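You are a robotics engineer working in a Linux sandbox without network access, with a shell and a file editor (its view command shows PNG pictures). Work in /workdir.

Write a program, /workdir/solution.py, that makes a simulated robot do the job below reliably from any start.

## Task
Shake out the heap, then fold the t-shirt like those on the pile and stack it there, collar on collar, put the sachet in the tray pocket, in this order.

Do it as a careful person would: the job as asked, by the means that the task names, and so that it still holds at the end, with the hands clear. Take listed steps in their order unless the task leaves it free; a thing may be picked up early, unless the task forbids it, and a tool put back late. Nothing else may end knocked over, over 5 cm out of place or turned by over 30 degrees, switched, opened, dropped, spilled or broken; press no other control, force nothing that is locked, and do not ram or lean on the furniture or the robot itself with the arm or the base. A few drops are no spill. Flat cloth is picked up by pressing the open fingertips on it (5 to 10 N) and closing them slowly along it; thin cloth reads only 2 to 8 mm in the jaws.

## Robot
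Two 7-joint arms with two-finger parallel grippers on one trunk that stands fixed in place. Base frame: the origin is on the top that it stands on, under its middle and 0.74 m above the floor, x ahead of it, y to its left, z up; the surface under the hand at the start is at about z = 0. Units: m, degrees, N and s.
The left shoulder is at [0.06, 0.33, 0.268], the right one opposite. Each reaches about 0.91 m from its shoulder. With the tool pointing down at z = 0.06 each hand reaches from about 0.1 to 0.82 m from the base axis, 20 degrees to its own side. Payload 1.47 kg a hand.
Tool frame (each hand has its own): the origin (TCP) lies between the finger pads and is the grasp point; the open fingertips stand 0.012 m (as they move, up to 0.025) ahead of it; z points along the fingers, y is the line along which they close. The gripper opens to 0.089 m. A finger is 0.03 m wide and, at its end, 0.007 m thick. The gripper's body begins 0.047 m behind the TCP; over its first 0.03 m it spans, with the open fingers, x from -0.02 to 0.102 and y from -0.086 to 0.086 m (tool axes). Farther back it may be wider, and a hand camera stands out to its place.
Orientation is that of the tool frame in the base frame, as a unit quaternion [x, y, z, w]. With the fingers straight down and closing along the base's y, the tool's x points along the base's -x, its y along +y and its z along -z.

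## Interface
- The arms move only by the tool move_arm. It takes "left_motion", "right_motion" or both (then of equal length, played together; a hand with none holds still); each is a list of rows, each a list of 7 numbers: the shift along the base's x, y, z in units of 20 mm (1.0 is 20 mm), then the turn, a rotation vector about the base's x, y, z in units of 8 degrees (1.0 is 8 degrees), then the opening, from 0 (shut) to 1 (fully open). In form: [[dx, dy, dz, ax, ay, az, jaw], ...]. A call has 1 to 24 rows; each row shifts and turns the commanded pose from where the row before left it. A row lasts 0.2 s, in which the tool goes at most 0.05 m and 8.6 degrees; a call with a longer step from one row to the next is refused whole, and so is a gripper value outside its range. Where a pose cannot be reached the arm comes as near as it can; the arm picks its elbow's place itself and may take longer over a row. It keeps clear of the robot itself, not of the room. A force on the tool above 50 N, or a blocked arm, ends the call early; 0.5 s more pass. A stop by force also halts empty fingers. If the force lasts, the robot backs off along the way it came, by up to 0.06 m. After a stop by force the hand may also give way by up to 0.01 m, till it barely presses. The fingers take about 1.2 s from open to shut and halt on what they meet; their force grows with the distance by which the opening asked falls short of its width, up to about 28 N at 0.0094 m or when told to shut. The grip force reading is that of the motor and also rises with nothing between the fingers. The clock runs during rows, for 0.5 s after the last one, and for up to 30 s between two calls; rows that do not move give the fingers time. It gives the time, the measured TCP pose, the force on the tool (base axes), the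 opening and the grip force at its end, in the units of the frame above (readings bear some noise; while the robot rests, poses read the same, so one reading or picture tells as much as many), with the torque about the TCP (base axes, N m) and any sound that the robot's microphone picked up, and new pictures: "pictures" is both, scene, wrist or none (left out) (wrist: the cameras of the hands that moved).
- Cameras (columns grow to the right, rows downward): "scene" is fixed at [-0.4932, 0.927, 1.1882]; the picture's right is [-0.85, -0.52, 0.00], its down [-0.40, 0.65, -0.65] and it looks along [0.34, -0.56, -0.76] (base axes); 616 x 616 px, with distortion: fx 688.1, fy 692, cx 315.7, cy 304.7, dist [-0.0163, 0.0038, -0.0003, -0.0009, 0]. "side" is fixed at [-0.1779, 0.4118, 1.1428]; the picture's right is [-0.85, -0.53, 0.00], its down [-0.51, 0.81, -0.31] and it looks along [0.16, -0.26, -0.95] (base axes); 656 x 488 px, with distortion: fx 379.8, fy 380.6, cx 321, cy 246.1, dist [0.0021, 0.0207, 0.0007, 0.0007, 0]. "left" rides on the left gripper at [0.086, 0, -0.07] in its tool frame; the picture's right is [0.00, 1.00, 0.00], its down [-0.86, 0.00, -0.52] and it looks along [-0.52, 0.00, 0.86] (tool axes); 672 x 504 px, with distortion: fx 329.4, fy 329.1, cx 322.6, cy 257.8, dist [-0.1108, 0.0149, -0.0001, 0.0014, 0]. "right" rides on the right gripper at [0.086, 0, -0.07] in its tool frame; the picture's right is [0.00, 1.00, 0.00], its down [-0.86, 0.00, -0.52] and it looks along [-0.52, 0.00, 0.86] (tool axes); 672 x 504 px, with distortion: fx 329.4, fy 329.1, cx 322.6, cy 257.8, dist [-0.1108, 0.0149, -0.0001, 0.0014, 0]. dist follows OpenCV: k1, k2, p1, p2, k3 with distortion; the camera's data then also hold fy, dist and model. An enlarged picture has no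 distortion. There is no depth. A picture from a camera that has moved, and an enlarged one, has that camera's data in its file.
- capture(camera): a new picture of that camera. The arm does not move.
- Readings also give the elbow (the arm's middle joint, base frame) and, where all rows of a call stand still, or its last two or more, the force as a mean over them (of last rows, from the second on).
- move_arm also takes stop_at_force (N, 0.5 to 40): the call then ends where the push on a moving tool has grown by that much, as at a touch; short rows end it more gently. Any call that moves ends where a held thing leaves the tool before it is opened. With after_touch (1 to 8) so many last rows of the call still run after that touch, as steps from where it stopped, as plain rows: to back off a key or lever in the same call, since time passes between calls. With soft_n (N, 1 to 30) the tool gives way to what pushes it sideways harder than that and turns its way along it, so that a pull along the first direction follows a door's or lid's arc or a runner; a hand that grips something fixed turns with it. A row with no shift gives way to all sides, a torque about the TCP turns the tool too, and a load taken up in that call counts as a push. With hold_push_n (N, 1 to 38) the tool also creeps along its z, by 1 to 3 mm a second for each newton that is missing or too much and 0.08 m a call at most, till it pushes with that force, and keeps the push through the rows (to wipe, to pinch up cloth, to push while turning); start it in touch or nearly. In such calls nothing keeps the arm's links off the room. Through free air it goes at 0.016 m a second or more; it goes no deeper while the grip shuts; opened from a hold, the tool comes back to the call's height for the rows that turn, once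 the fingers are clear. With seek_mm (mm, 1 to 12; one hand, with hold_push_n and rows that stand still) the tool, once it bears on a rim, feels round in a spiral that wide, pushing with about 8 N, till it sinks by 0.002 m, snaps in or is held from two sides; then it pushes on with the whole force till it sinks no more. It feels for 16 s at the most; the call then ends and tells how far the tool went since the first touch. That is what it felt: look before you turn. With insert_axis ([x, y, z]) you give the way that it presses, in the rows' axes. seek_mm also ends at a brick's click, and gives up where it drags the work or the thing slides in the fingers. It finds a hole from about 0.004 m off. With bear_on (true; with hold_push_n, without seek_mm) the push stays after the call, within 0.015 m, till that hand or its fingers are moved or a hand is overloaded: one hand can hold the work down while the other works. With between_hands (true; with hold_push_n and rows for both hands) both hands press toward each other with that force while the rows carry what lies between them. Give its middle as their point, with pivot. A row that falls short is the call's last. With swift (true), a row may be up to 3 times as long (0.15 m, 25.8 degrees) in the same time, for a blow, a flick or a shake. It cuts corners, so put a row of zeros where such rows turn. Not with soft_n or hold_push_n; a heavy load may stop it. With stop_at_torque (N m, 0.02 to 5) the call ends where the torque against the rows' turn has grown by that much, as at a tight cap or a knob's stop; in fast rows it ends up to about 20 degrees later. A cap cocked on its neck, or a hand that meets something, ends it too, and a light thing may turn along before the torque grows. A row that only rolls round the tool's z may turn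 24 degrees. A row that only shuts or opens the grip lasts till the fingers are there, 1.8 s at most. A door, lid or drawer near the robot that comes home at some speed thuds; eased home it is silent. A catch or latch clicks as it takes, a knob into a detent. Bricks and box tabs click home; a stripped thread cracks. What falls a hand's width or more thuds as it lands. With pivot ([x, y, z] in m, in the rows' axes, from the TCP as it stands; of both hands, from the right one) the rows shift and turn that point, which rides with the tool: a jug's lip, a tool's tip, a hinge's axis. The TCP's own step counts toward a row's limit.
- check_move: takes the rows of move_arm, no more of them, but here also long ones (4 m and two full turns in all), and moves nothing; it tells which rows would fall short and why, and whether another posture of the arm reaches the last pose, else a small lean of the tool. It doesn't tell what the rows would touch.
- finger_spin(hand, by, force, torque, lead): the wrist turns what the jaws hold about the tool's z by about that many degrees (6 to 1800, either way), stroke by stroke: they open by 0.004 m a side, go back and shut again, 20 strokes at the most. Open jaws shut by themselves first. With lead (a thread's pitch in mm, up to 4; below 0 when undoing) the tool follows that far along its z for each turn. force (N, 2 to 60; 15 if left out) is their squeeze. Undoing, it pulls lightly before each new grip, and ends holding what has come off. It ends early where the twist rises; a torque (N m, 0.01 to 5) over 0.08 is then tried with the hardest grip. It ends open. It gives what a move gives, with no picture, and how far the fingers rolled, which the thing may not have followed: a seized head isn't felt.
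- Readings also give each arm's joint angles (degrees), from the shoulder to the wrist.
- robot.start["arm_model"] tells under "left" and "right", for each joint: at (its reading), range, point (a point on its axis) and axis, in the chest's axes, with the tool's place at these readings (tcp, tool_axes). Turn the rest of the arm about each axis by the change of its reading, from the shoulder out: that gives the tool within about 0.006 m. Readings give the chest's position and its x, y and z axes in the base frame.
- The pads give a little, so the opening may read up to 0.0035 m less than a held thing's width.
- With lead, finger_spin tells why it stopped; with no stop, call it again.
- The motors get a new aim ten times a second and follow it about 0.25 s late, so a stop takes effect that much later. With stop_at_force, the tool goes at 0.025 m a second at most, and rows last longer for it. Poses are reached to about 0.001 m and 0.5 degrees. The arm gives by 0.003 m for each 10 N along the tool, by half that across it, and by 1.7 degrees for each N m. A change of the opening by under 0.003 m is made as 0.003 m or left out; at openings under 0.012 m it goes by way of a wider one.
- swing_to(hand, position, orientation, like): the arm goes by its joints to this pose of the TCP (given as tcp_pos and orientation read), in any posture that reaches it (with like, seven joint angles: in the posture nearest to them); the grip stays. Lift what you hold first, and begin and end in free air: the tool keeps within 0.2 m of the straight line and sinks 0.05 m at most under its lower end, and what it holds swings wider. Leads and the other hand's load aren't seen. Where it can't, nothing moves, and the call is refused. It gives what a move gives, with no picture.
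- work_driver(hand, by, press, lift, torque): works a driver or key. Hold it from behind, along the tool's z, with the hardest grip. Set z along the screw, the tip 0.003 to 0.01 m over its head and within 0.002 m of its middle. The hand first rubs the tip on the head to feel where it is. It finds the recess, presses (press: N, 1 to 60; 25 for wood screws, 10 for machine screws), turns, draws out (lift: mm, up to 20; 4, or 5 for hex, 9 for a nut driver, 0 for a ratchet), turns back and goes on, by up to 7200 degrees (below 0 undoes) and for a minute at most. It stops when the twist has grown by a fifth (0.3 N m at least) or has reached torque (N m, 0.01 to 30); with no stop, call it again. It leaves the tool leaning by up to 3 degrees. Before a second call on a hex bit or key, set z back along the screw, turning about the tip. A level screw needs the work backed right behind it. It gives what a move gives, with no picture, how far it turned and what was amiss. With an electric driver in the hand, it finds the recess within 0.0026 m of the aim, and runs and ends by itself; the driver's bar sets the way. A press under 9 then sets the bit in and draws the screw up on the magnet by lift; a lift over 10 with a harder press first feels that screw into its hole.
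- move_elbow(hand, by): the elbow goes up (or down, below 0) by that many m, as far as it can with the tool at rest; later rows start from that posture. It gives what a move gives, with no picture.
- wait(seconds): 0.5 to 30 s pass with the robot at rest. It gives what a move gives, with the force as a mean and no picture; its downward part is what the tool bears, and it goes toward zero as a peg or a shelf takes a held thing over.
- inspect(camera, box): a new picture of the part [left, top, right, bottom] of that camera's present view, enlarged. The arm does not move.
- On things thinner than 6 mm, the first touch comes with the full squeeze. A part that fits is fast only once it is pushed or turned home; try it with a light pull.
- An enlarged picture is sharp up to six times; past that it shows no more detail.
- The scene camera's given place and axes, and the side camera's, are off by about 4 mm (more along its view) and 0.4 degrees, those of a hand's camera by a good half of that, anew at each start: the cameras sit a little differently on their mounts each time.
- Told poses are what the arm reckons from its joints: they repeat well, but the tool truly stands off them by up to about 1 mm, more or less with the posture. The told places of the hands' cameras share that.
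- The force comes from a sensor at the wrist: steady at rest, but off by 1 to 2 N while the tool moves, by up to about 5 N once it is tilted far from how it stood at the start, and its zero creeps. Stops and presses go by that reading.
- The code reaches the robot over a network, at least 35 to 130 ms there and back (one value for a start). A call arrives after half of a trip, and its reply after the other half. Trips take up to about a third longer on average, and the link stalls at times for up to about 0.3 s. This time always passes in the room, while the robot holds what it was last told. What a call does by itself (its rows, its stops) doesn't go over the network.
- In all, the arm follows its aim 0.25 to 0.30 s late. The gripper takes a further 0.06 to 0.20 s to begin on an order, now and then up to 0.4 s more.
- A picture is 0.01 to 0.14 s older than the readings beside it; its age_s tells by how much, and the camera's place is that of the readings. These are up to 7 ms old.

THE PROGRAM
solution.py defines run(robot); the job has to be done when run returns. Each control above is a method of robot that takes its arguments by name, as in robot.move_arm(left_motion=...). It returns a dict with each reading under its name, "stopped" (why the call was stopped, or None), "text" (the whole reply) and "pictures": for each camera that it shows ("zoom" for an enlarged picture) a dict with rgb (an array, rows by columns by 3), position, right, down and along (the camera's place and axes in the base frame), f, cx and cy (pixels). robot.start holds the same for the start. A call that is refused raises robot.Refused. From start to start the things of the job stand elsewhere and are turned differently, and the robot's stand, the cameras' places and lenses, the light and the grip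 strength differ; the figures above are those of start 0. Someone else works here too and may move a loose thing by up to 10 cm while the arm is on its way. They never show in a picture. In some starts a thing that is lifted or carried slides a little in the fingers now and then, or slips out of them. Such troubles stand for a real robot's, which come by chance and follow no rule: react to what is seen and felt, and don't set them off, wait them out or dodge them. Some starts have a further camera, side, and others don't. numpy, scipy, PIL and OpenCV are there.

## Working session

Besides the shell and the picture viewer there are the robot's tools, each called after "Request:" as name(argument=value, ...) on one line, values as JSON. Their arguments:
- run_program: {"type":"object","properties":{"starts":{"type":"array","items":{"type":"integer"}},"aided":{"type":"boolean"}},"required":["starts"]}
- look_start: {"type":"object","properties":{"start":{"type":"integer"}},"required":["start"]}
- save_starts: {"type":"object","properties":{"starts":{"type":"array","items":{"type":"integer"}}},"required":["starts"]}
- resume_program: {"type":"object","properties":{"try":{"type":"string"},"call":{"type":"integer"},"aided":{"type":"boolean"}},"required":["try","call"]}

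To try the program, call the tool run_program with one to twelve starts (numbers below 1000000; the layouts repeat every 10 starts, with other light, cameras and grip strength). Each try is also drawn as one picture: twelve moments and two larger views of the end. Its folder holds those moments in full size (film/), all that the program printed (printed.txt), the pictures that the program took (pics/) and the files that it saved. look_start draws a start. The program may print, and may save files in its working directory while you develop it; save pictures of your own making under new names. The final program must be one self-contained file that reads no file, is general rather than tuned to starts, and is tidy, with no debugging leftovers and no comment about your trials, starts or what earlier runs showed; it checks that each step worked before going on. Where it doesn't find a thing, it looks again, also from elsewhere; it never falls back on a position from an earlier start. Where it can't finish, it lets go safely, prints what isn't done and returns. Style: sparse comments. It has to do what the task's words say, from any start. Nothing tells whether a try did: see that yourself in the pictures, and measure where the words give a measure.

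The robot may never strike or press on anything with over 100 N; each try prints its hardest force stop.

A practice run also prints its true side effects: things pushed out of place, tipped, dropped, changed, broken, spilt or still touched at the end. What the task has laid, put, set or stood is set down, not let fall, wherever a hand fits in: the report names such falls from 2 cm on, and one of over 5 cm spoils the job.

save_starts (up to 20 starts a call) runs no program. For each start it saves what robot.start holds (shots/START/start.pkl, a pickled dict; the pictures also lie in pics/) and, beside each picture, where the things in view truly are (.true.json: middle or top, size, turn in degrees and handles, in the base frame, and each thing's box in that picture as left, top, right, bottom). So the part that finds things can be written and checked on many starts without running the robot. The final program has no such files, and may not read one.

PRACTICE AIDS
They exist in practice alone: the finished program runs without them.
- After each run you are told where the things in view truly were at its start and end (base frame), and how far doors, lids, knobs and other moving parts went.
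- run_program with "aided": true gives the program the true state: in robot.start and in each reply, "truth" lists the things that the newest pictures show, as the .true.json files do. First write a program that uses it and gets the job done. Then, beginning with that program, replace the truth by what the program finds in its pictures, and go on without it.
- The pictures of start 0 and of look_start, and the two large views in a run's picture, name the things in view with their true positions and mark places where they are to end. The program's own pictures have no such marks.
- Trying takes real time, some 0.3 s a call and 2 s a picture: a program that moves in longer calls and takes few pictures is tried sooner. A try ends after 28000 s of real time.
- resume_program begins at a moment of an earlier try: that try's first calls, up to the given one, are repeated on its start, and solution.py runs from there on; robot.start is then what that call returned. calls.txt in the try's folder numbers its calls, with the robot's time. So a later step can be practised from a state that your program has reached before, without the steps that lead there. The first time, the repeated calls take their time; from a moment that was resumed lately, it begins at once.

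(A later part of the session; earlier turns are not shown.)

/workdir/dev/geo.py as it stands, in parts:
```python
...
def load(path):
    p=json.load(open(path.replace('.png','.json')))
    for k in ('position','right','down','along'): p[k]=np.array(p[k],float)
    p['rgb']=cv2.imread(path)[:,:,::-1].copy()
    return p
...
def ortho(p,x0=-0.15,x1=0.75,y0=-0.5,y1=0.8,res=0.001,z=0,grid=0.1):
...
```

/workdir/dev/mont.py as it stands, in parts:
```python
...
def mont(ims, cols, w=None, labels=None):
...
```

Request:
run_program(starts=[126,127,128,129,130,131,132,133,134,135,136,137], aided=false)

```text
start 126: the program ran to its end; ended at 333 s after 163 calls; force stops 0; side effects: none; picture: runs/043_start126/film.png
truly, at the start (base frame, m): blue t-shirt middle [0.345, -0.198, 0.028], its own corners (two of the hem, then the upper outer ends) [[0.281, -0.183, 0.002], [0.314, -0.269, 0.002], [0.345, -0.295, 0.001], [0.297, -0.118, 0.001]], the middle of its top edge [0.446, -0.214, 0.002], 20% lying open; sachet middle [0.092, -0.159, 0.011], turned -86.0 degrees; tray pocket top [0.019, 0.575, 0.008], turned 88.0 degrees
truly, at the end (base frame, m): blue t-shirt middle [0.175, 0.573, 0.063], its own corners (two of the hem, then the upper outer ends) [[0.259, 0.606, 0.062], [0.239, 0.537, 0.06], [0.211, 0.617, 0.067], [0.228, 0.588, 0.055]], the middle of its top edge [0.294, 0.589, 0.052], 28% lying open; sachet middle [0.02, 0.595, 0.019], turned 178.0 degrees; tray pocket top [0.019, 0.575, 0.008], turned 88.0 degrees; folded t-shirt middle [0.185, 0.568, 0.039], turned -91.0 degrees; linen tray middle [0.144, 0.571, 0.013], turned -92.0 degrees; folded t-shirt middle [0.193, 0.568, 0.018], turned -92.0 degrees
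Done.

start 127: the program ran to its end; ended at 323 s after 164 calls; force stops 0; side effects: none; picture: runs/043_start127/film.png
truly, at the start (base frame, m): blue t-shirt middle [0.342, -0.175, 0.028], its own corners (two of the hem, then the upper outer ends) [[0.281, -0.15, 0.002], [0.3, -0.24, 0.002], [0.327, -0.27, 0.001], [0.307, -0.088, 0.001]], the middle of its top edge [0.438, -0.206, 0.002], 21% lying open; sachet middle [0.076, -0.141, 0.011], turned -95.0 degrees; tray pocket top [-0.006, 0.576, 0.008], turned 88.0 degrees
truly, at the end (base frame, m): blue t-shirt middle [0.153, 0.574, 0.063], its own corners (two of the hem, then the upper outer ends) [[0.239, 0.608, 0.063], [0.225, 0.544, 0.063], [0.201, 0.612, 0.073], [0.131, 0.64, 0.059]], the middle of its top edge [0.275, 0.569, 0.051], 27% lying open; sachet middle [-0.01, 0.581, 0.019], turned -2.0 degrees; tray pocket top [-0.006, 0.576, 0.008], turned 88.0 degrees; folded t-shirt middle [0.161, 0.569, 0.039], turned -91.0 degrees; linen tray middle [0.119, 0.573, 0.013], turned -92.0 degrees; folded t-shirt middle [0.168, 0.569, 0.018], turned -92.0 degrees
Done.

start 128: the program ran to its end; ended at 330 s after 165 calls; force stops 0; side effects: none; picture: runs/043_start128/film.png
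truly, at the start (base frame, m): blue t-shirt middle [0.353, -0.16, 0.028], its own corners (two of the hem, then the upper outer ends) [[0.288, -0.159, 0.002], [0.338, -0.236, 0.002], [0.374, -0.255, 0.001], [0.29, -0.092, 0.001]], the middle of its top edge [0.455, -0.155, 0.002], 20% lying open; sachet middle [0.163, -0.142, 0.011], turned -110.0 degrees; tray pocket top [0.025, 0.549, 0.008], turned 88.0 degrees
truly, at the end (base frame, m): blue t-shirt middle [0.182, 0.545, 0.062], its own corners (two of the hem, then the upper outer ends) [[0.26, 0.565, 0.056], [0.246, 0.506, 0.062], [0.223, 0.582, 0.069], [0.232, 0.518, 0.055]], the middle of its top edge [0.301, 0.536, 0.051], 27% lying open; sachet middle [0.024, 0.589, 0.019], turned 178.0 degrees; tray pocket top [0.025, 0.549, 0.008], turned 88.0 degrees; folded t-shirt middle [0.191, 0.541, 0.039], turned -91.0 degrees; linen tray middle [0.15, 0.545, 0.013], turned -92.0 degrees; folded t-shirt middle [0.198, 0.541, 0.018], turned -93.0 degrees
Done.

start 129: the program ran to its end; ended at 441 s after 251 calls; force stops 0; side effects: none; picture: runs/043_start129/film.png
truly, at the start (base frame, m): blue t-shirt middle [0.36, -0.195, 0.028], its own corners (two of the hem, then the upper outer ends) [[0.295, -0.198, 0.002], [0.35, -0.272, 0.002], [0.388, -0.288, 0.001], [0.292, -0.131, 0.001]], the middle of its top edge [0.461, -0.182, 0.002], 20% lying open; sachet middle [0.069, -0.125, 0.011], turned -103.0 degrees; tray pocket top [-0.011, 0.545, 0.008], turned 99.0 degrees; crank wheel middle [0.434, 0.2, 0.775], turned -90.0 degrees; lid board middle [0.519, 0.135, 0.746], turned -90.0 degrees
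truly, at the end (base frame, m): blue t-shirt middle [0.139, 0.569, 0.061], its own corners (two of the hem, then the upper outer ends) [[0.205, 0.61, 0.056], [0.206, 0.542, 0.062], [0.166, 0.619, 0.064], [0.181, 0.585, 0.055]], the middle of its top edge [0.26, 0.609, 0.051], 30% lying open; sachet middle [-0.018, 0.579, 0.019], turned 8.0 degrees; tray pocket top [-0.011, 0.543, 0.008], turned 98.0 degrees; folded t-shirt middle [0.155, 0.563, 0.039], turned -82.0 degrees; linen tray middle [0.113, 0.56, 0.013], turned -82.0 degrees; folded t-shirt middle [0.163, 0.572, 0.018], turned -83.0 degrees
Taking the sachet again: stopped in row 5 (left hand): the held thing left the tool; the commanded pose is now the measured one
Taking the sachet again: the left hand holds nothing
Taking the sachet again: stopped in row 1 (left hand): the held thing left the tool; the commanded pose is now the measured one
Taking the sachet again: the left hand holds nothing
Done.

start 130: the program ran to its end; ended at 475 s after 262 calls; force stops 0; side effects: linen sachet was dropped, not set down; sachet was let fall 8 cm into its place; picture: runs/043_start130/film.png
truly, at the start (base frame, m): blue t-shirt middle [0.323, -0.261, 0.028], its own corners (two of the hem, then the upper outer ends) [[0.26, -0.244, 0.002], [0.29, -0.331, 0.002], [0.32, -0.357, 0.001], [0.278, -0.179, 0.001]], the middle of its top edge [0.423, -0.28, 0.002], 20% lying open; sachet middle [0.075, -0.155, 0.011], turned -110.0 degrees; tray pocket top [0.001, 0.541, 0.008], turned 92.0 degrees; crank wheel middle [0.434, 0.2, 0.775], turned -90.0 degrees; lid board middle [0.519, 0.135, 0.746], turned -90.0 degrees
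truly, at the end (base frame, m): blue t-shirt middle [0.156, 0.548, 0.062], its own corners (two of the hem, then the upper outer ends) [[0.218, 0.588, 0.06], [0.218, 0.528, 0.06], [0.205, 0.598, 0.071], [0.194, 0.593, 0.058]], the middle of its top edge [0.284, 0.559, 0.051], 29% lying open; sachet middle [0.002, 0.624, 0.022], turned 142.0 degrees; tray pocket top [0.001, 0.541, 0.008], turned 92.0 degrees; linen tray middle [0.126, 0.545, 0.013], turned -88.0 degrees; folded t-shirt middle [0.168, 0.544, 0.039], turned -88.0 degrees; folded t-shirt middle [0.177, 0.547, 0.018], turned -89.0 degrees
Taking the sachet again: stopped in row 13 (left hand): the held thing left the tool; the commanded pose is now the measured one
Taking the sachet again: a finger came down on something
Taking the sachet again: a finger came down on something
Taking the sachet again: a finger came down on something
Taking the sachet again: a finger came down on something
Taking the sachet again: a finger came down on something
Taking the sachet again: a finger came down on something
Taking the sachet again: a finger came down on something
Taking the sachet again: a finger came down on something
Not done: putting the sachet in the pocket (the sachet could not be put in the pocket).

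start 131: the program ran to its end; ended at 305 s after 152 calls; force stops 0; side effects: none; picture: runs/043_start131/film.png
truly, at the start (base frame, m): blue t-shirt middle [0.324, -0.181, 0.028], its own corners (two of the hem, then the upper outer ends) [[0.259, -0.176, 0.002], [0.305, -0.256, 0.002], [0.34, -0.276, 0.001], [0.265, -0.109, 0.001]], the middle of its top edge [0.426, -0.181, 0.002], 21% lying open; sachet middle [0.081, -0.141, 0.011], turned -115.0 degrees; tray pocket top [-0.014, 0.533, 0.008], turned 95.0 degrees
truly, at the end (base frame, m): blue t-shirt middle [0.141, 0.55, 0.062], its own corners (two of the hem, then the upper outer ends) [[0.212, 0.593, 0.058], [0.204, 0.526, 0.055], [0.17, 0.582, 0.063], [0.195, 0.535, 0.058]], the middle of its top edge [0.259, 0.575, 0.051], 28% lying open; sachet middle [-0.021, 0.584, 0.019], turned 4.0 degrees; tray pocket top [-0.014, 0.533, 0.008], turned 95.0 degrees; folded t-shirt middle [0.152, 0.546, 0.039], turned -84.0 degrees; linen tray middle [0.111, 0.545, 0.013], turned -85.0 degrees; folded t-shirt middle [0.162, 0.553, 0.018], turned -85.0 degrees
Done.

start 132: the program ran to its end; ended at 309 s after 155 calls; force stops 0; side effects: none; picture: runs/043_start132/film.png
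truly, at the start (base frame, m): blue t-shirt middle [0.322, -0.241, 0.028], its own corners (two of the hem, then the upper outer ends) [[0.263, -0.213, 0.002], [0.276, -0.303, 0.002], [0.301, -0.336, 0.001], [0.293, -0.152, 0.001]], the middle of its top edge [0.417, -0.279, 0.002], 20% lying open; sachet middle [0.063, -0.142, 0.011], turned -123.0 degrees; tray pocket top [0.008, 0.574, 0.008], turned 88.0 degrees
truly, at the end (base frame, m): blue t-shirt middle [0.166, 0.565, 0.062], its own corners (two of the hem, then the upper outer ends) [[0.25, 0.585, 0.061], [0.229, 0.534, 0.063], [0.211, 0.594, 0.068], [0.222, 0.541, 0.054]], the middle of its top edge [0.281, 0.557, 0.051], 27% lying open; sachet middle [0.009, 0.585, 0.019], turned -2.0 degrees; tray pocket top [0.008, 0.574, 0.008], turned 88.0 degrees; folded t-shirt middle [0.174, 0.565, 0.039], turned -92.0 degrees; linen tray middle [0.133, 0.569, 0.013], turned -92.0 degrees; folded t-shirt middle [0.181, 0.565, 0.018], turned -93.0 degrees
Done.

start 133: the program ran to its end; ended at 321 s after 168 calls; force stops 0; side effects: none; picture: runs/043_start133/film.png
truly, at the start (base frame, m): blue t-shirt middle [0.326, -0.269, 0.028], its own corners (two of the hem, then the upper outer ends) [[0.264, -0.249, 0.002], [0.289, -0.337, 0.002], [0.318, -0.366, 0.001], [0.286, -0.185, 0.001]], the middle of its top edge [0.425, -0.294, 0.002], 20% lying open; sachet middle [0.097, -0.112, 0.011], turned -103.0 degrees; tray pocket top [-0.013, 0.545, 0.008], turned 100.0 degrees
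truly, at the end (base frame, m): blue t-shirt middle [0.148, 0.568, 0.062], its own corners (two of the hem, then the upper outer ends) [[0.203, 0.612, 0.058], [0.215, 0.553, 0.054], [0.185, 0.624, 0.071], [0.188, 0.629, 0.059]], the middle of its top edge [0.274, 0.584, 0.043], 29% lying open; sachet middle [-0.017, 0.58, 0.019], turned 9.0 degrees; tray pocket top [-0.013, 0.545, 0.008], turned 100.0 degrees; folded t-shirt middle [0.152, 0.57, 0.039], turned -80.0 degrees; linen tray middle [0.111, 0.566, 0.013], turned -80.0 degrees; folded t-shirt middle [0.161, 0.579, 0.018], turned -81.0 degrees
Done.

start 134: the program ran to its end; ended at 309 s after 162 calls; force stops 0; side effects: none; picture: runs/043_start134/film.png
truly, at the start (base frame, m): blue t-shirt middle [0.336, -0.162, 0.028], its own corners (two of the hem, then the upper outer ends) [[0.272, -0.146, 0.002], [0.304, -0.233, 0.002], [0.335, -0.259, 0.001], [0.289, -0.081, 0.001]], the middle of its top edge [0.436, -0.179, 0.002], 20% lying open; sachet middle [0.11, -0.163, 0.011], turned -64.0 degrees; tray pocket top [-0.015, 0.571, 0.008], turned 93.0 degrees
truly, at the end (base frame, m): blue t-shirt middle [0.144, 0.576, 0.061], its own corners (two of the hem, then the upper outer ends) [[0.219, 0.608, 0.054], [0.209, 0.543, 0.061], [0.19, 0.61, 0.063], [0.196, 0.527, 0.062]], the middle of its top edge [0.268, 0.584, 0.051], 29% lying open; sachet middle [-0.017, 0.582, 0.019], turned -178.0 degrees; tray pocket top [-0.015, 0.571, 0.008], turned 93.0 degrees; folded t-shirt middle [0.152, 0.577, 0.039], turned -86.0 degrees; linen tray middle [0.11, 0.577, 0.013], turned -87.0 degrees; folded t-shirt middle [0.161, 0.581, 0.018], turned -88.0 degrees
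Done.

start 135: the program ran to its end; ended at 307 s after 154 calls; force stops 0; side effects: none; picture: runs/043_start135/film.png
truly, at the start (base frame, m): blue t-shirt middle [0.339, -0.179, 0.028], its own corners (two of the hem, then the upper outer ends) [[0.278, -0.157, 0.002], [0.3, -0.246, 0.002], [0.329, -0.275, 0.001], [0.301, -0.094, 0.001]], the middle of its top edge [0.437, -0.206, 0.002], 20% lying open; sachet middle [0.072, -0.156, 0.011], turned -75.0 degrees; tray pocket top [0.022, 0.523, 0.008], turned 106.0 degrees
truly, at the end (base frame, m): blue t-shirt middle [0.164, 0.57, 0.062], its own corners (two of the hem, then the upper outer ends) [[0.241, 0.621, 0.062], [0.253, 0.552, 0.058], [0.202, 0.619, 0.069], [0.121, 0.615, 0.063]], the middle of its top edge [0.285, 0.604, 0.051], 29% lying open; sachet middle [0.005, 0.595, 0.019], turned -170.0 degrees; tray pocket top [0.02, 0.529, 0.008], turned 105.0 degrees; folded t-shirt middle [0.181, 0.57, 0.039], turned -75.0 degrees; linen tray middle [0.141, 0.561, 0.013], turned -75.0 degrees; folded t-shirt middle [0.189, 0.577, 0.018], turned -76.0 degrees
Done.

start 136: the program ran to its end; ended at 328 s after 162 calls; force stops 0; side effects: none; picture: runs/043_start136/film.png
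truly, at the start (base frame, m): blue t-shirt middle [0.345, -0.198, 0.028], its own corners (two of the hem, then the upper outer ends) [[0.281, -0.183, 0.002], [0.314, -0.269, 0.002], [0.345, -0.295, 0.001], [0.297, -0.118, 0.001]], the middle of its top edge [0.446, -0.214, 0.002], 20% lying open; sachet middle [0.092, -0.159, 0.011], turned -86.0 degrees; tray pocket top [0.019, 0.575, 0.008], turned 88.0 degrees; lid board middle [0.519, 0.135, 0.746], turned -90.0 degrees
truly, at the end (base frame, m): blue t-shirt middle [0.174, 0.57, 0.063], its own corners (two of the hem, then the upper outer ends) [[0.26, 0.602, 0.063], [0.244, 0.532, 0.059], [0.225, 0.605, 0.072], [0.146, 0.616, 0.064]], the middle of its top edge [0.295, 0.567, 0.051], 27% lying open; sachet middle [0.018, 0.595, 0.019], turned 178.0 degrees; tray pocket top [0.019, 0.575, 0.008], turned 88.0 degrees; folded t-shirt middle [0.185, 0.568, 0.039], turned -91.0 degrees; linen tray middle [0.144, 0.571, 0.013], turned -92.0 degrees; folded t-shirt middle [0.193, 0.568, 0.018], turned -92.0 degrees
Done.

start 137: the program ran to its end; ended at 337 s after 165 calls; force stops 0; side effects: none; picture: runs/043_start137/film.png
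truly, at the start (base frame, m): blue t-shirt middle [0.342, -0.175, 0.028], its own corners (two of the hem, then the upper outer ends) [[0.281, -0.15, 0.002], [0.3, -0.24, 0.002], [0.327, -0.27, 0.001], [0.307, -0.088, 0.001]], the middle of its top edge [0.438, -0.206, 0.002], 21% lying open; sachet middle [0.076, -0.141, 0.011], turned -95.0 degrees; tray pocket top [-0.006, 0.576, 0.008], turned 88.0 degrees
truly, at the end (base frame, m): blue t-shirt middle [0.147, 0.563, 0.062], its own corners (two of the hem, then the upper outer ends) [[0.222, 0.577, 0.057], [0.21, 0.527, 0.064], [0.196, 0.601, 0.066], [0.198, 0.527, 0.059]], the middle of its top edge [0.262, 0.544, 0.063], 27% lying open; sachet middle [-0.009, 0.584, 0.019], turned 178.0 degrees; tray pocket top [-0.006, 0.576, 0.008], turned 88.0 degrees; folded t-shirt middle [0.161, 0.569, 0.039], turned -91.0 degrees; linen tray middle [0.119, 0.573, 0.013], turned -92.0 degrees; folded t-shirt middle [0.168, 0.569, 0.018], turned -92.0 degrees
Shaking out again: stopped in row 7 (left hand): the held thing left the tool; the commanded pose is now the measured one
Done.
```

View /workdir/runs/043_start130/film.png

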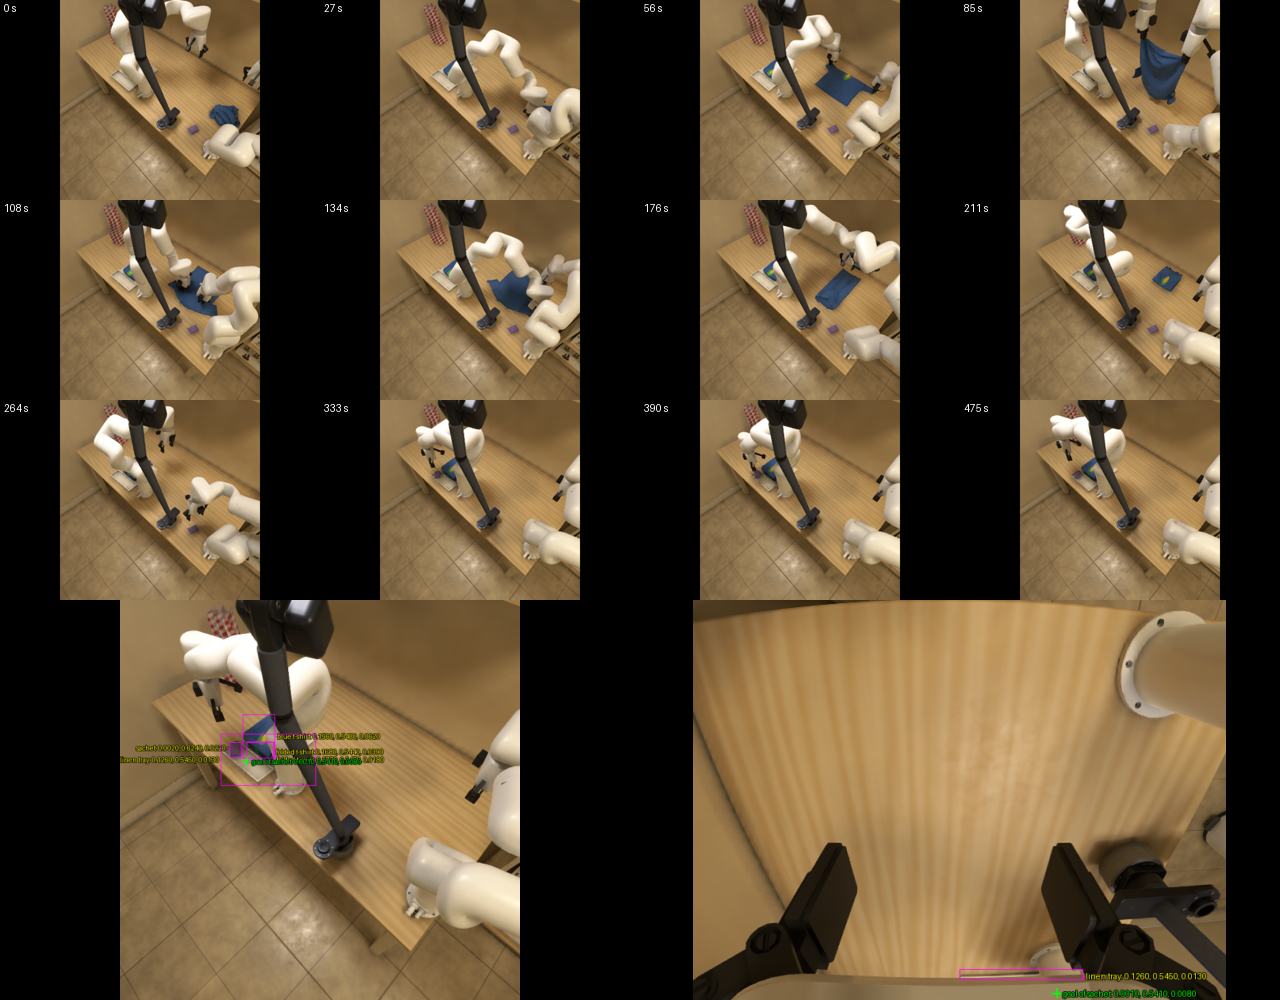

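```bash
cd /workdir; cp dev/final_v1.py dev/final_043.py; cp -r dev/parts dev/parts_v8; for s in 130 129; do echo == $s; ls runs/043_start$s/pics/*.png | xargs -n1 basename | awk -F_ '$1>125' | tr '\n' ' '; echo; sed -n '112,262p' runs/043_start$s/calls.txt | awk '{printf "%s:%s:%s ", $1,$2,substr($4,1,4)}' | cut -c1-2300; echo; done; cat dev/mont.py; cat dev/geo.py | head -30
```

```text
== 130
133_left.png 135_left.png 137_left.png 147_left.png 149_left.png 151_left.png 153_right.png 159_right.png 161_right.png 172_left.png 175_left.png 179_left.png 181_left.png 198_left.png 203_left.png 205_left.png 211_left.png 216_left.png 218_left.png 224_left.png 229_left.png 231_left.png 237_left.png 242_left.png 244_left.png 250_left.png 254_left.png 256_left.png 263_left.png 267_left.png 269_left.png 276_left.png 280_left.png 282_left.png 289_left.png 293_left.png 295_left.png 
112:236.2:swin 113:237.6:move 114:240.0:move 115:244.8:move 116:246.0:move 117:247.4:move 118:250.3:swin 119:250.4:capt 120:252.9:swin 121:253.0:capt 122:258.1:swin 123:258.1:capt 124:260.1:swin 125:260.1:capt 126:262.4:swin 127:264.1:swin 128:264.1:chec 129:264.9:move 130:265.0:capt 131:266.0:move 132:266.0:capt 133:266.8:move 134:268.8:move 135:270.7:move 136:274.7:move 137:275.5:move 138:278.9:move 139:280.0:move 140:281.4:move 141:283.5:swin 142:283.5:capt 143:286.4:swin 144:289.4:swin 145:289.5:capt 146:291.1:swin 147:291.1:chec 148:291.9:move 149:292.0:capt 150:293.0:move 151:293.0:capt 152:293.8:move 153:295.8:move 154:297.8:move 155:303.1:move 156:306.5:move 157:307.2:move 158:308.2:move 159:313.6:move 160:316.8:move 161:317.6:move 162:320.9:move 163:322.3:move 164:323.6:move 165:326.5:swin 166:326.5:capt 167:332.5:swin 168:332.6:chec 169:333.4:move 170:333.4:capt 171:334.4:move 172:334.4:capt 173:335.3:move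 174:337.2:move 175:338.0:move 176:339.8:move 177:345.5:swin 178:345.6:capt 179:351.6:swin 180:351.6:chec 181:352.4:move 182:352.4:capt 183:353.4:move 184:353.5:capt 185:354.3:move 186:356.2:move 187:357.0:move 188:358.8:move 189:364.5:swin 190:364.6:capt 191:370.6:swin 192:370.6:chec 193:371.4:move 194:371.4:capt 195:372.5:move 196:372.5:capt 197:373.3:move 198:375.3:move 199:376.1:move 200:377.9:move 201:383.6:swin 202:383.6:capt 203:389.6:swin 204:389.7:chec 205:390.5:move 206:390.5:capt 207:391.5:move 208:391.6:capt 209:392.4:move 210:394.3:move 211:395.1:move 212:396.9:move 213:402.6:swin 214:402.7:capt 215:408.7:swin 216:408.7:chec 217:409.5:move 218:409.6:capt 219:410.6:move 220:410.6:capt 221:411.4:move 222:413.3:move 223:414.1:move 224:415.9:move 225:421.6:swin 226:421.7:capt 227:427.7:swin 228:427.7:chec 229:428.5:move 230:428.5:capt 231:429.6:move 232:429.6:capt 233:430.4:move 234:432.3:move 235:433.1:move 236:434.9:move 237:440.6:swin 238:440.7:capt 239:446.7:swin 240:446.7:chec 241:447.5:move 242:447.6:capt 243:448.6:move 244:448.6:capt 245:449.4:move 246:451.3:move 247:452.1:move 248:453.9:move 249:459.6:swin 250:459.7:capt 251:465.7:swin 252:465.7:chec 253:466.5:move 254:466.6:capt 255:467.7:move 256:467.8:capt 257:468.6:move 258:470.6:move 259:471.3:move 260:473.1:move 261:473.9:move 262:474.9:move 

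== 129
126_right.png 129_left.png 132_left.png 140_left.png 142_left.png 144_left.png 154_left.png 156_left.png 158_left.png 160_right.png 165_right.png 168_right.png 179_left.png 182_left.png 186_left.png 188_left.png 205_left.png 207_left.png 211_right.png 214_left.png 216_right.png 218_left.png 220_left.png 222_left.png 228_left.png 230_left.png 237_left.png 240_left.png 244_left.png 246_left.png 253_left.png 256_left.png 260_left.png 262_left.png 269_left.png 271_left.png 276_left.png 278_left.png 283_left.png 289_left.png 
112:235.3:swin 113:235.3:capt 114:237.1:swin 115:237.2:capt 116:239.7:swin 117:239.7:capt 118:242.8:swin 119:244.2:move 120:246.6:move 121:251.2:move 122:252.8:move 123:254.2:move 124:257.3:swin 125:257.4:capt 126:259.1:swin 127:259.1:capt 128:263.6:swin 129:263.7:capt 130:265.7:swin 131:265.8:capt 132:268.1:swin 133:269.9:swin 134:270.0:chec 135:270.8:move 136:270.8:capt 137:271.8:move 138:271.9:capt 139:272.7:move 140:274.7:move 141:276.6:move 142:280.4:move 143:281.2:move 144:284.7:move 145:286.1:move 146:287.4:move 147:290.4:swin 148:290.4:capt 149:293.4:swin 150:296.7:swin 151:296.8:capt 152:299.1:swin 153:299.2:chec 154:300.0:move 155:300.1:capt 156:301.1:move 157:301.2:capt 158:302.0:move 159:304.0:move 160:305.9:move 161:312.1:move 162:313.6:move 163:314.4:move 164:315.4:move 165:320.8:move 166:323.7:move 167:324.5:move 168:327.8:move 169:329.2:move 170:330.8:move 171:333.8:swin 172:333.9:capt 173:337.2:swin 174:337.3:capt 175:339.3:swin 176:341.1:swin 177:341.2:capt 178:343.1:swin 179:345.0:swin 180:345.1:capt 181:347.4:swin 182:347.5:capt 183:348.9:swin 184:349.0:capt 185:351.2:swin 186:351.3:capt 187:353.9:swin 188:354.0:capt 189:356.2:swin 190:357.7:swin 191:357.8:chec 192:358.6:move 193:358.6:capt 194:359.7:move 195:359.7:capt 196:361.3:move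 197:363.3:move 198:365.5:move 199:366.5:move 200:367.9:move 201:372.8:swin 202:372.9:capt 203:377.2:swin 204:377.3:capt 205:378.8:swin 206:378.8:chec 207:379.6:move 208:379.7:capt 209:380.7:move 210:380.8:capt 211:381.6:move 212:383.6:move 213:385.2:move 214:386.6:move 215:388.0:move 216:392.8:swin 217:392.8:capt 218:397.2:swin 219:397.3:capt 220:398.7:swin 221:398.7:chec 222:399.7:move 223:399.7:capt 224:400.8:move 225:400.8:capt 226:401.6:move 227:403.6:move 228:405.8:move 229:407.0:move 230:408.4:move 231:413.1:swin 232:413.2:capt 233:417.6:swin 234:417.7:capt 235:419.3:swin 236:419.4:chec 237:420.3:move 238:420.4:capt 239:421.6:move 240:421.7:capt 241:422.5:move 242:424.7:move 243:426.6:move 244:431.4:move 245:431.5:capt 246:432.9:move 247:436.5:move 248:437.7:move 249:439.5:move 250:441.1:swin 251:441.2:capt 

import sys, cv2, numpy as np
def mont(ims, cols, w=None, labels=None):
    h0=max(i.shape[0] for i in ims); w0=max(i.shape[1] for i in ims)
    s=1 if w is None else w/w0
    H,W=int(h0*s),int(w0*s)
    rows=(len(ims)+cols-1)//cols
    out=np.zeros((rows*H,cols*W,3),np.uint8)
    for k,i in enumerate(ims):
        if i.ndim==2: i=np.dstack([i]*3)
        j=cv2.resize(i,(min(W,int(i.shape[1]*s)),min(H,int(i.shape[0]*s))),interpolation=cv2.INTER_AREA)
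        if labels: cv2.putText(j,str(labels[k]),(5,18),0,0.6,(0,0,0),3);cv2.putText(j,str(labels[k]),(5,18),0,0.6,(0,255,255),1)
        out[k//cols*H:k//cols*H+j.shape[0],k%cols*W:k%cols*W+j.shape[1]]=j
    return out
if __name__=='__main__':
    o,cols,w=sys.argv[1],int(sys.argv[2]),int(sys.argv[3]); fs=sys.argv[4:]
    cv2.imwrite(o,mont([cv2.imread(f) for f in fs],cols,w,['/'.join(f.split('/')[-3:]).replace('pics/','').replace('.png','')[-30:] for f in fs]))
import json, numpy as np, cv2, pickle
def load(path):
    p=json.load(open(path.replace('.png','.json')))
    for k in ('position','right','down','along'): p[k]=np.array(p[k],float)
    p['rgb']=cv2.imread(path)[:,:,::-1].copy()
    return p
def project(p,X):
    X=np.asarray(X,float); d=X-p['position']
    z=d@p['along']; z=np.where(z>1e-4,z,1e-4)
    x=d@p['right']/z; y=d@p['down']/z
    k=p.get('dist')
    if k is not None:
        r2=np.minimum(x*x+y*y,3.0); g=1+k[0]*r2+k[1]*r2**2+k[4]*r2**3
        x,y=x*g+2*k[2]*x*y+k[3]*(r2+2*x*x), y*g+k[2]*(r2+2*y*y)+2*k[3]*x*y
    return np.stack([p['f']*x+p['cx'],p.get('fy',p['f'])*y+p['cy']],-1)
def ray(p,uv):
    uv=np.asarray(uv,float).reshape(-1,1,2)
    K=np.array([[p['f'],0,p['cx']],[0,p.get('fy',p['f']),p['cy']],[0,0,1]])
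    n=cv2.undistortPointsIter(uv,K,np.array(p.get('dist',np.zeros(5)),float),None,None,(3,30,1e-9)).reshape(-1,2)
    return n[:,:1]*p['right']+n[:,1:]*p['down']+p['along']
def onplane(p,uv,z=0):
    r=ray(p,uv); return p['position']+r*((z-p['position'][2])/r[:,2:])
def ortho(p,x0=-0.15,x1=0.75,y0=-0.5,y1=0.8,res=0.001,z=0,grid=0.1):
    xs=np.arange(x1,x0,-res); ys=np.arange(y1,y0,-res)
    X,Y=np.meshgrid(xs,ys,indexing='ij')
    uv=project(p,np.stack([X,Y,np.full_like(X,z)],-1)).astype(np.float32)
    im=cv2.remap(p['rgb'],uv[...,0],uv[...,1],cv2.INTER_CUBIC)[:,:,::-1].copy()
    if grid:
        ov=im.copy()
        for x in np.arange(np.ceil(x0/grid),x1/grid)*grid:
```

```bash
cd /workdir; A=runs/043_start130/pics; B=runs/043_start129/pics; python dev/mont.py view/a.jpg 4 420 $A/181_left.png $A/198_left.png $A/205_left.png $A/289_left.png $B/188_left.png $B/205_left.png $B/222_left.png $B/230_left.png $B/246_left.png $B/262_left.png $B/283_left.png $B/289_left.png
```

```text
(no output)
```

View /workdir/view/a.jpg

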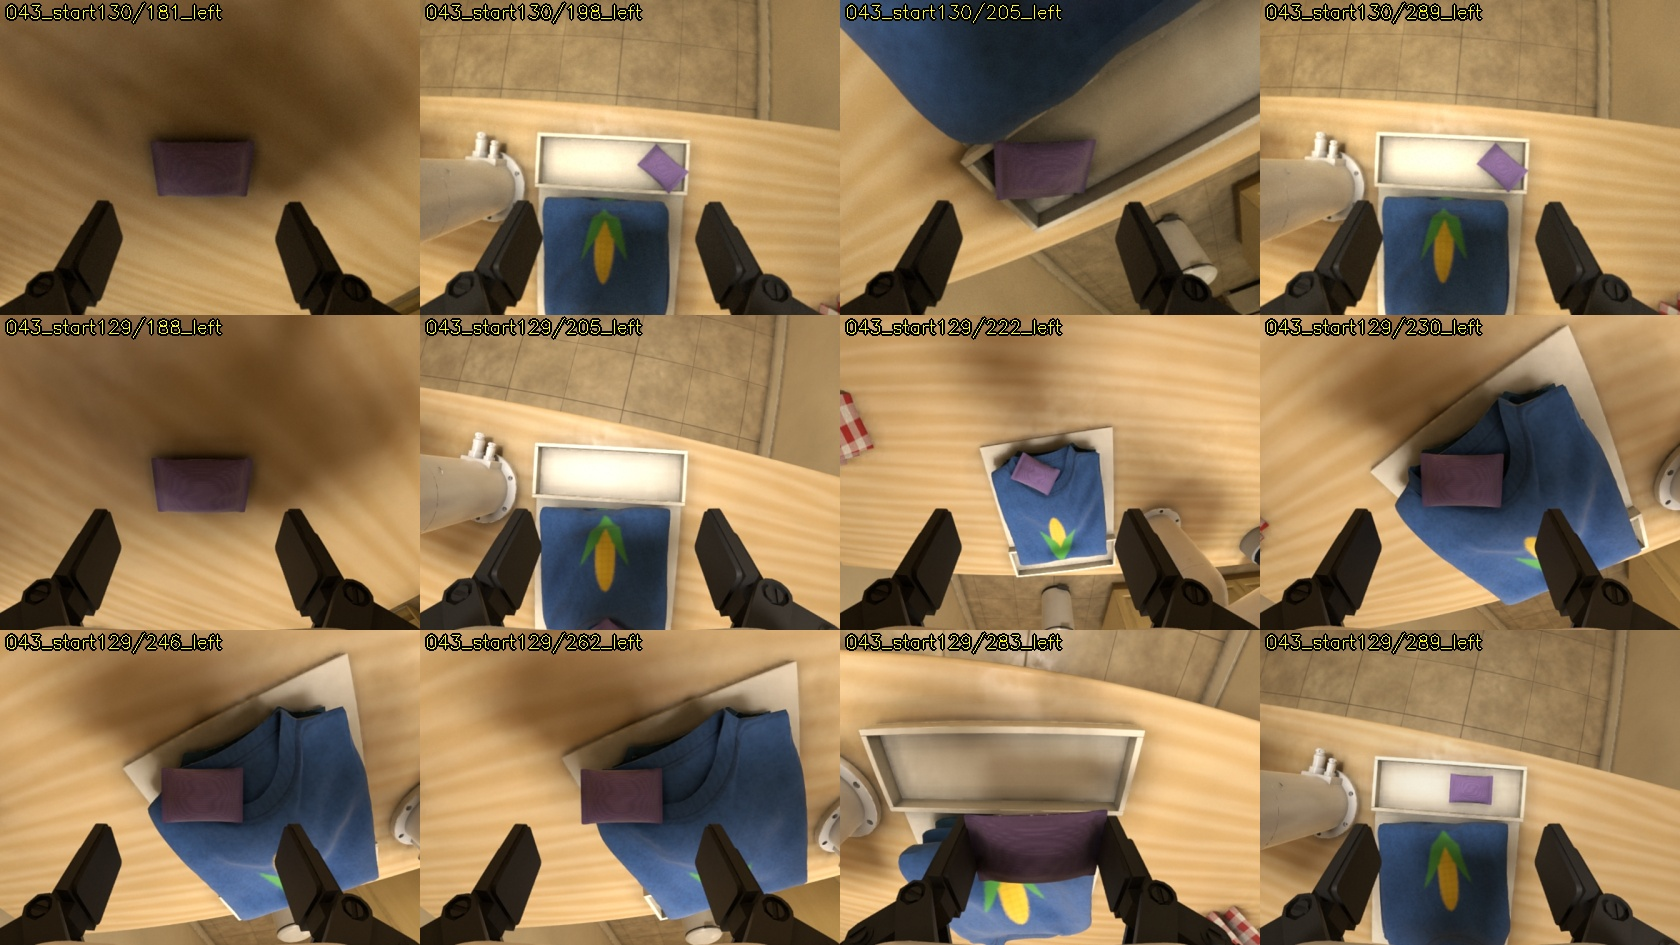

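```bash
cd /workdir; python - <<'E'
import sys,glob,os; sys.path.insert(0,'dev')
from geo import *; from mont import mont
ims=[];lab=[]
for s in range(126,138):
    f=f'runs/043_start{s}/pics/000_side.png'
    if not os.path.exists(f): f=f.replace('side','scene')
    ims.append(ortho(load(f),-0.2,0.75,0.2,1.15,0.0022)); lab.append(s)
cv2.imwrite('view/a.jpg',mont(ims[:10],5,None,lab))
E
```

```text
(no output)
```

View /workdir/view/a.jpg

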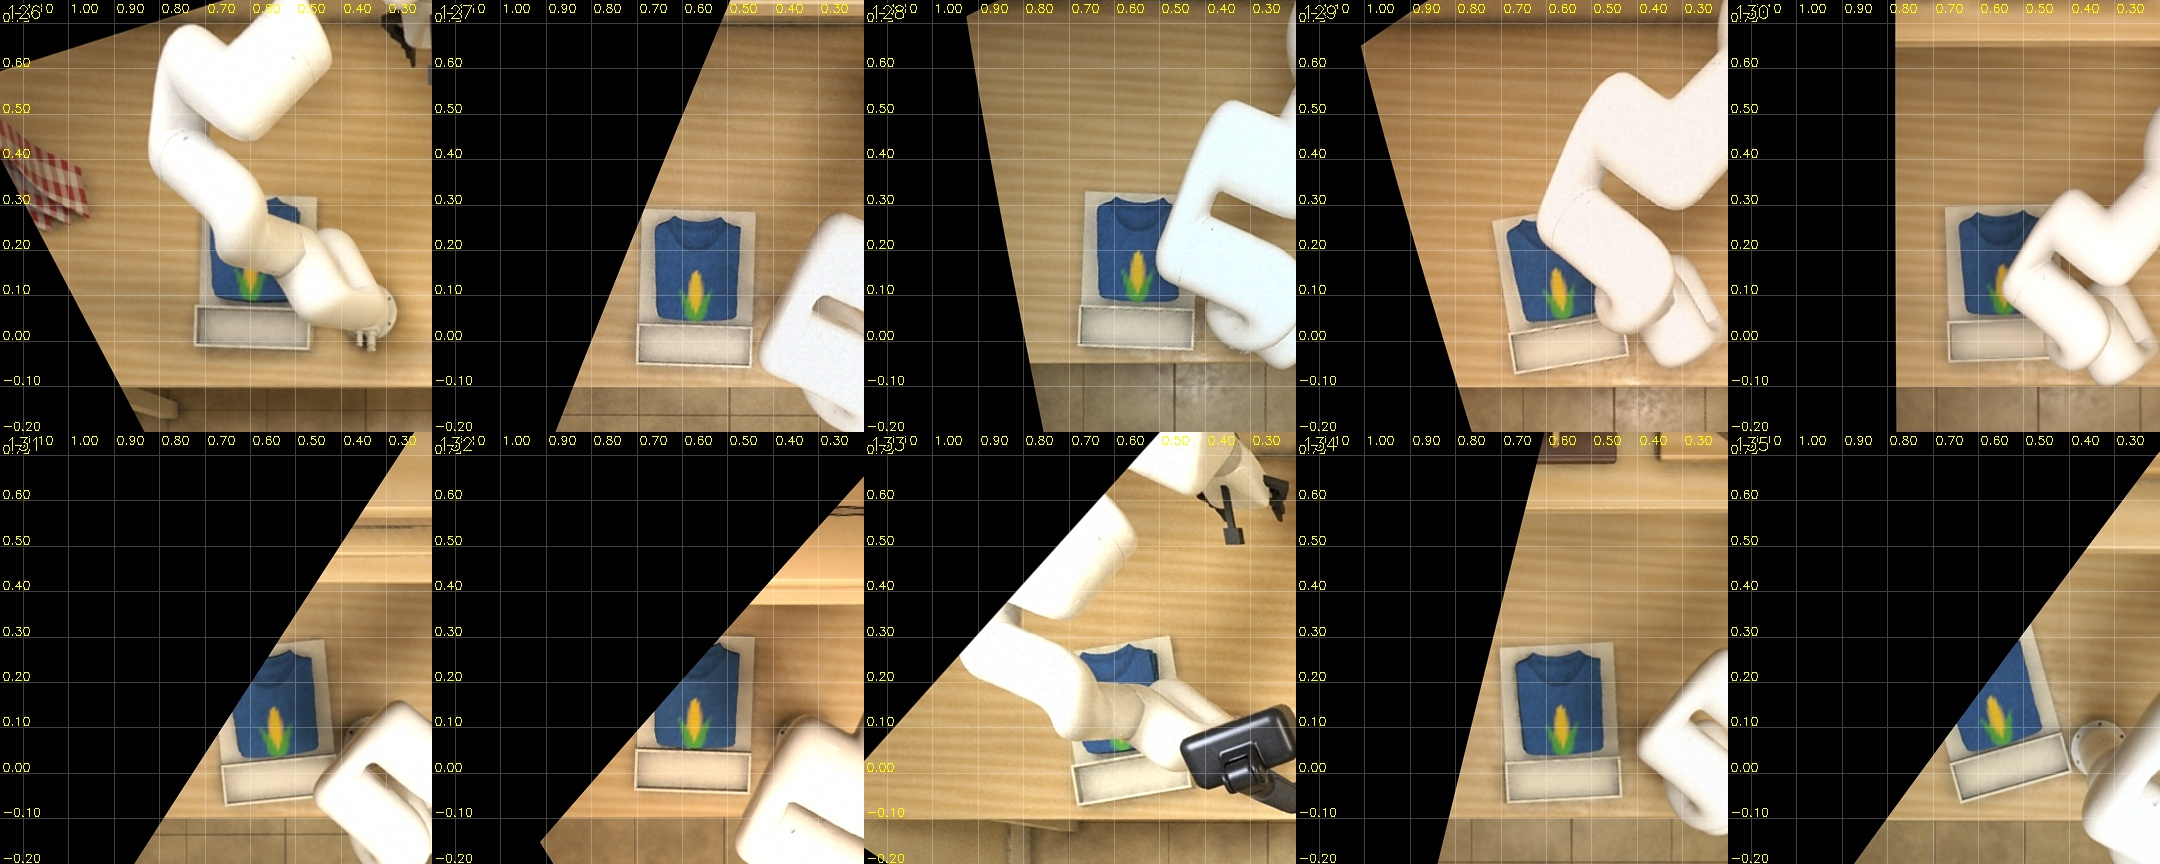

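```bash
cd /workdir; python - <<'E'
import sys,glob,os; sys.path.insert(0,'dev')
from geo import *; from mont import mont
ims=[];lab=[]
for s in range(126,136):
    f=sorted(glob.glob(f'runs/043_start{s}/pics/*_left.png'))[2]
    ims.append(ortho(load(f),-0.15,0.6,0.4,1.1,0.0022)); lab.append(s)
cv2.imwrite('view/a.jpg',mont(ims[:10],5,None,lab))
E
```

```text
(no output)
```

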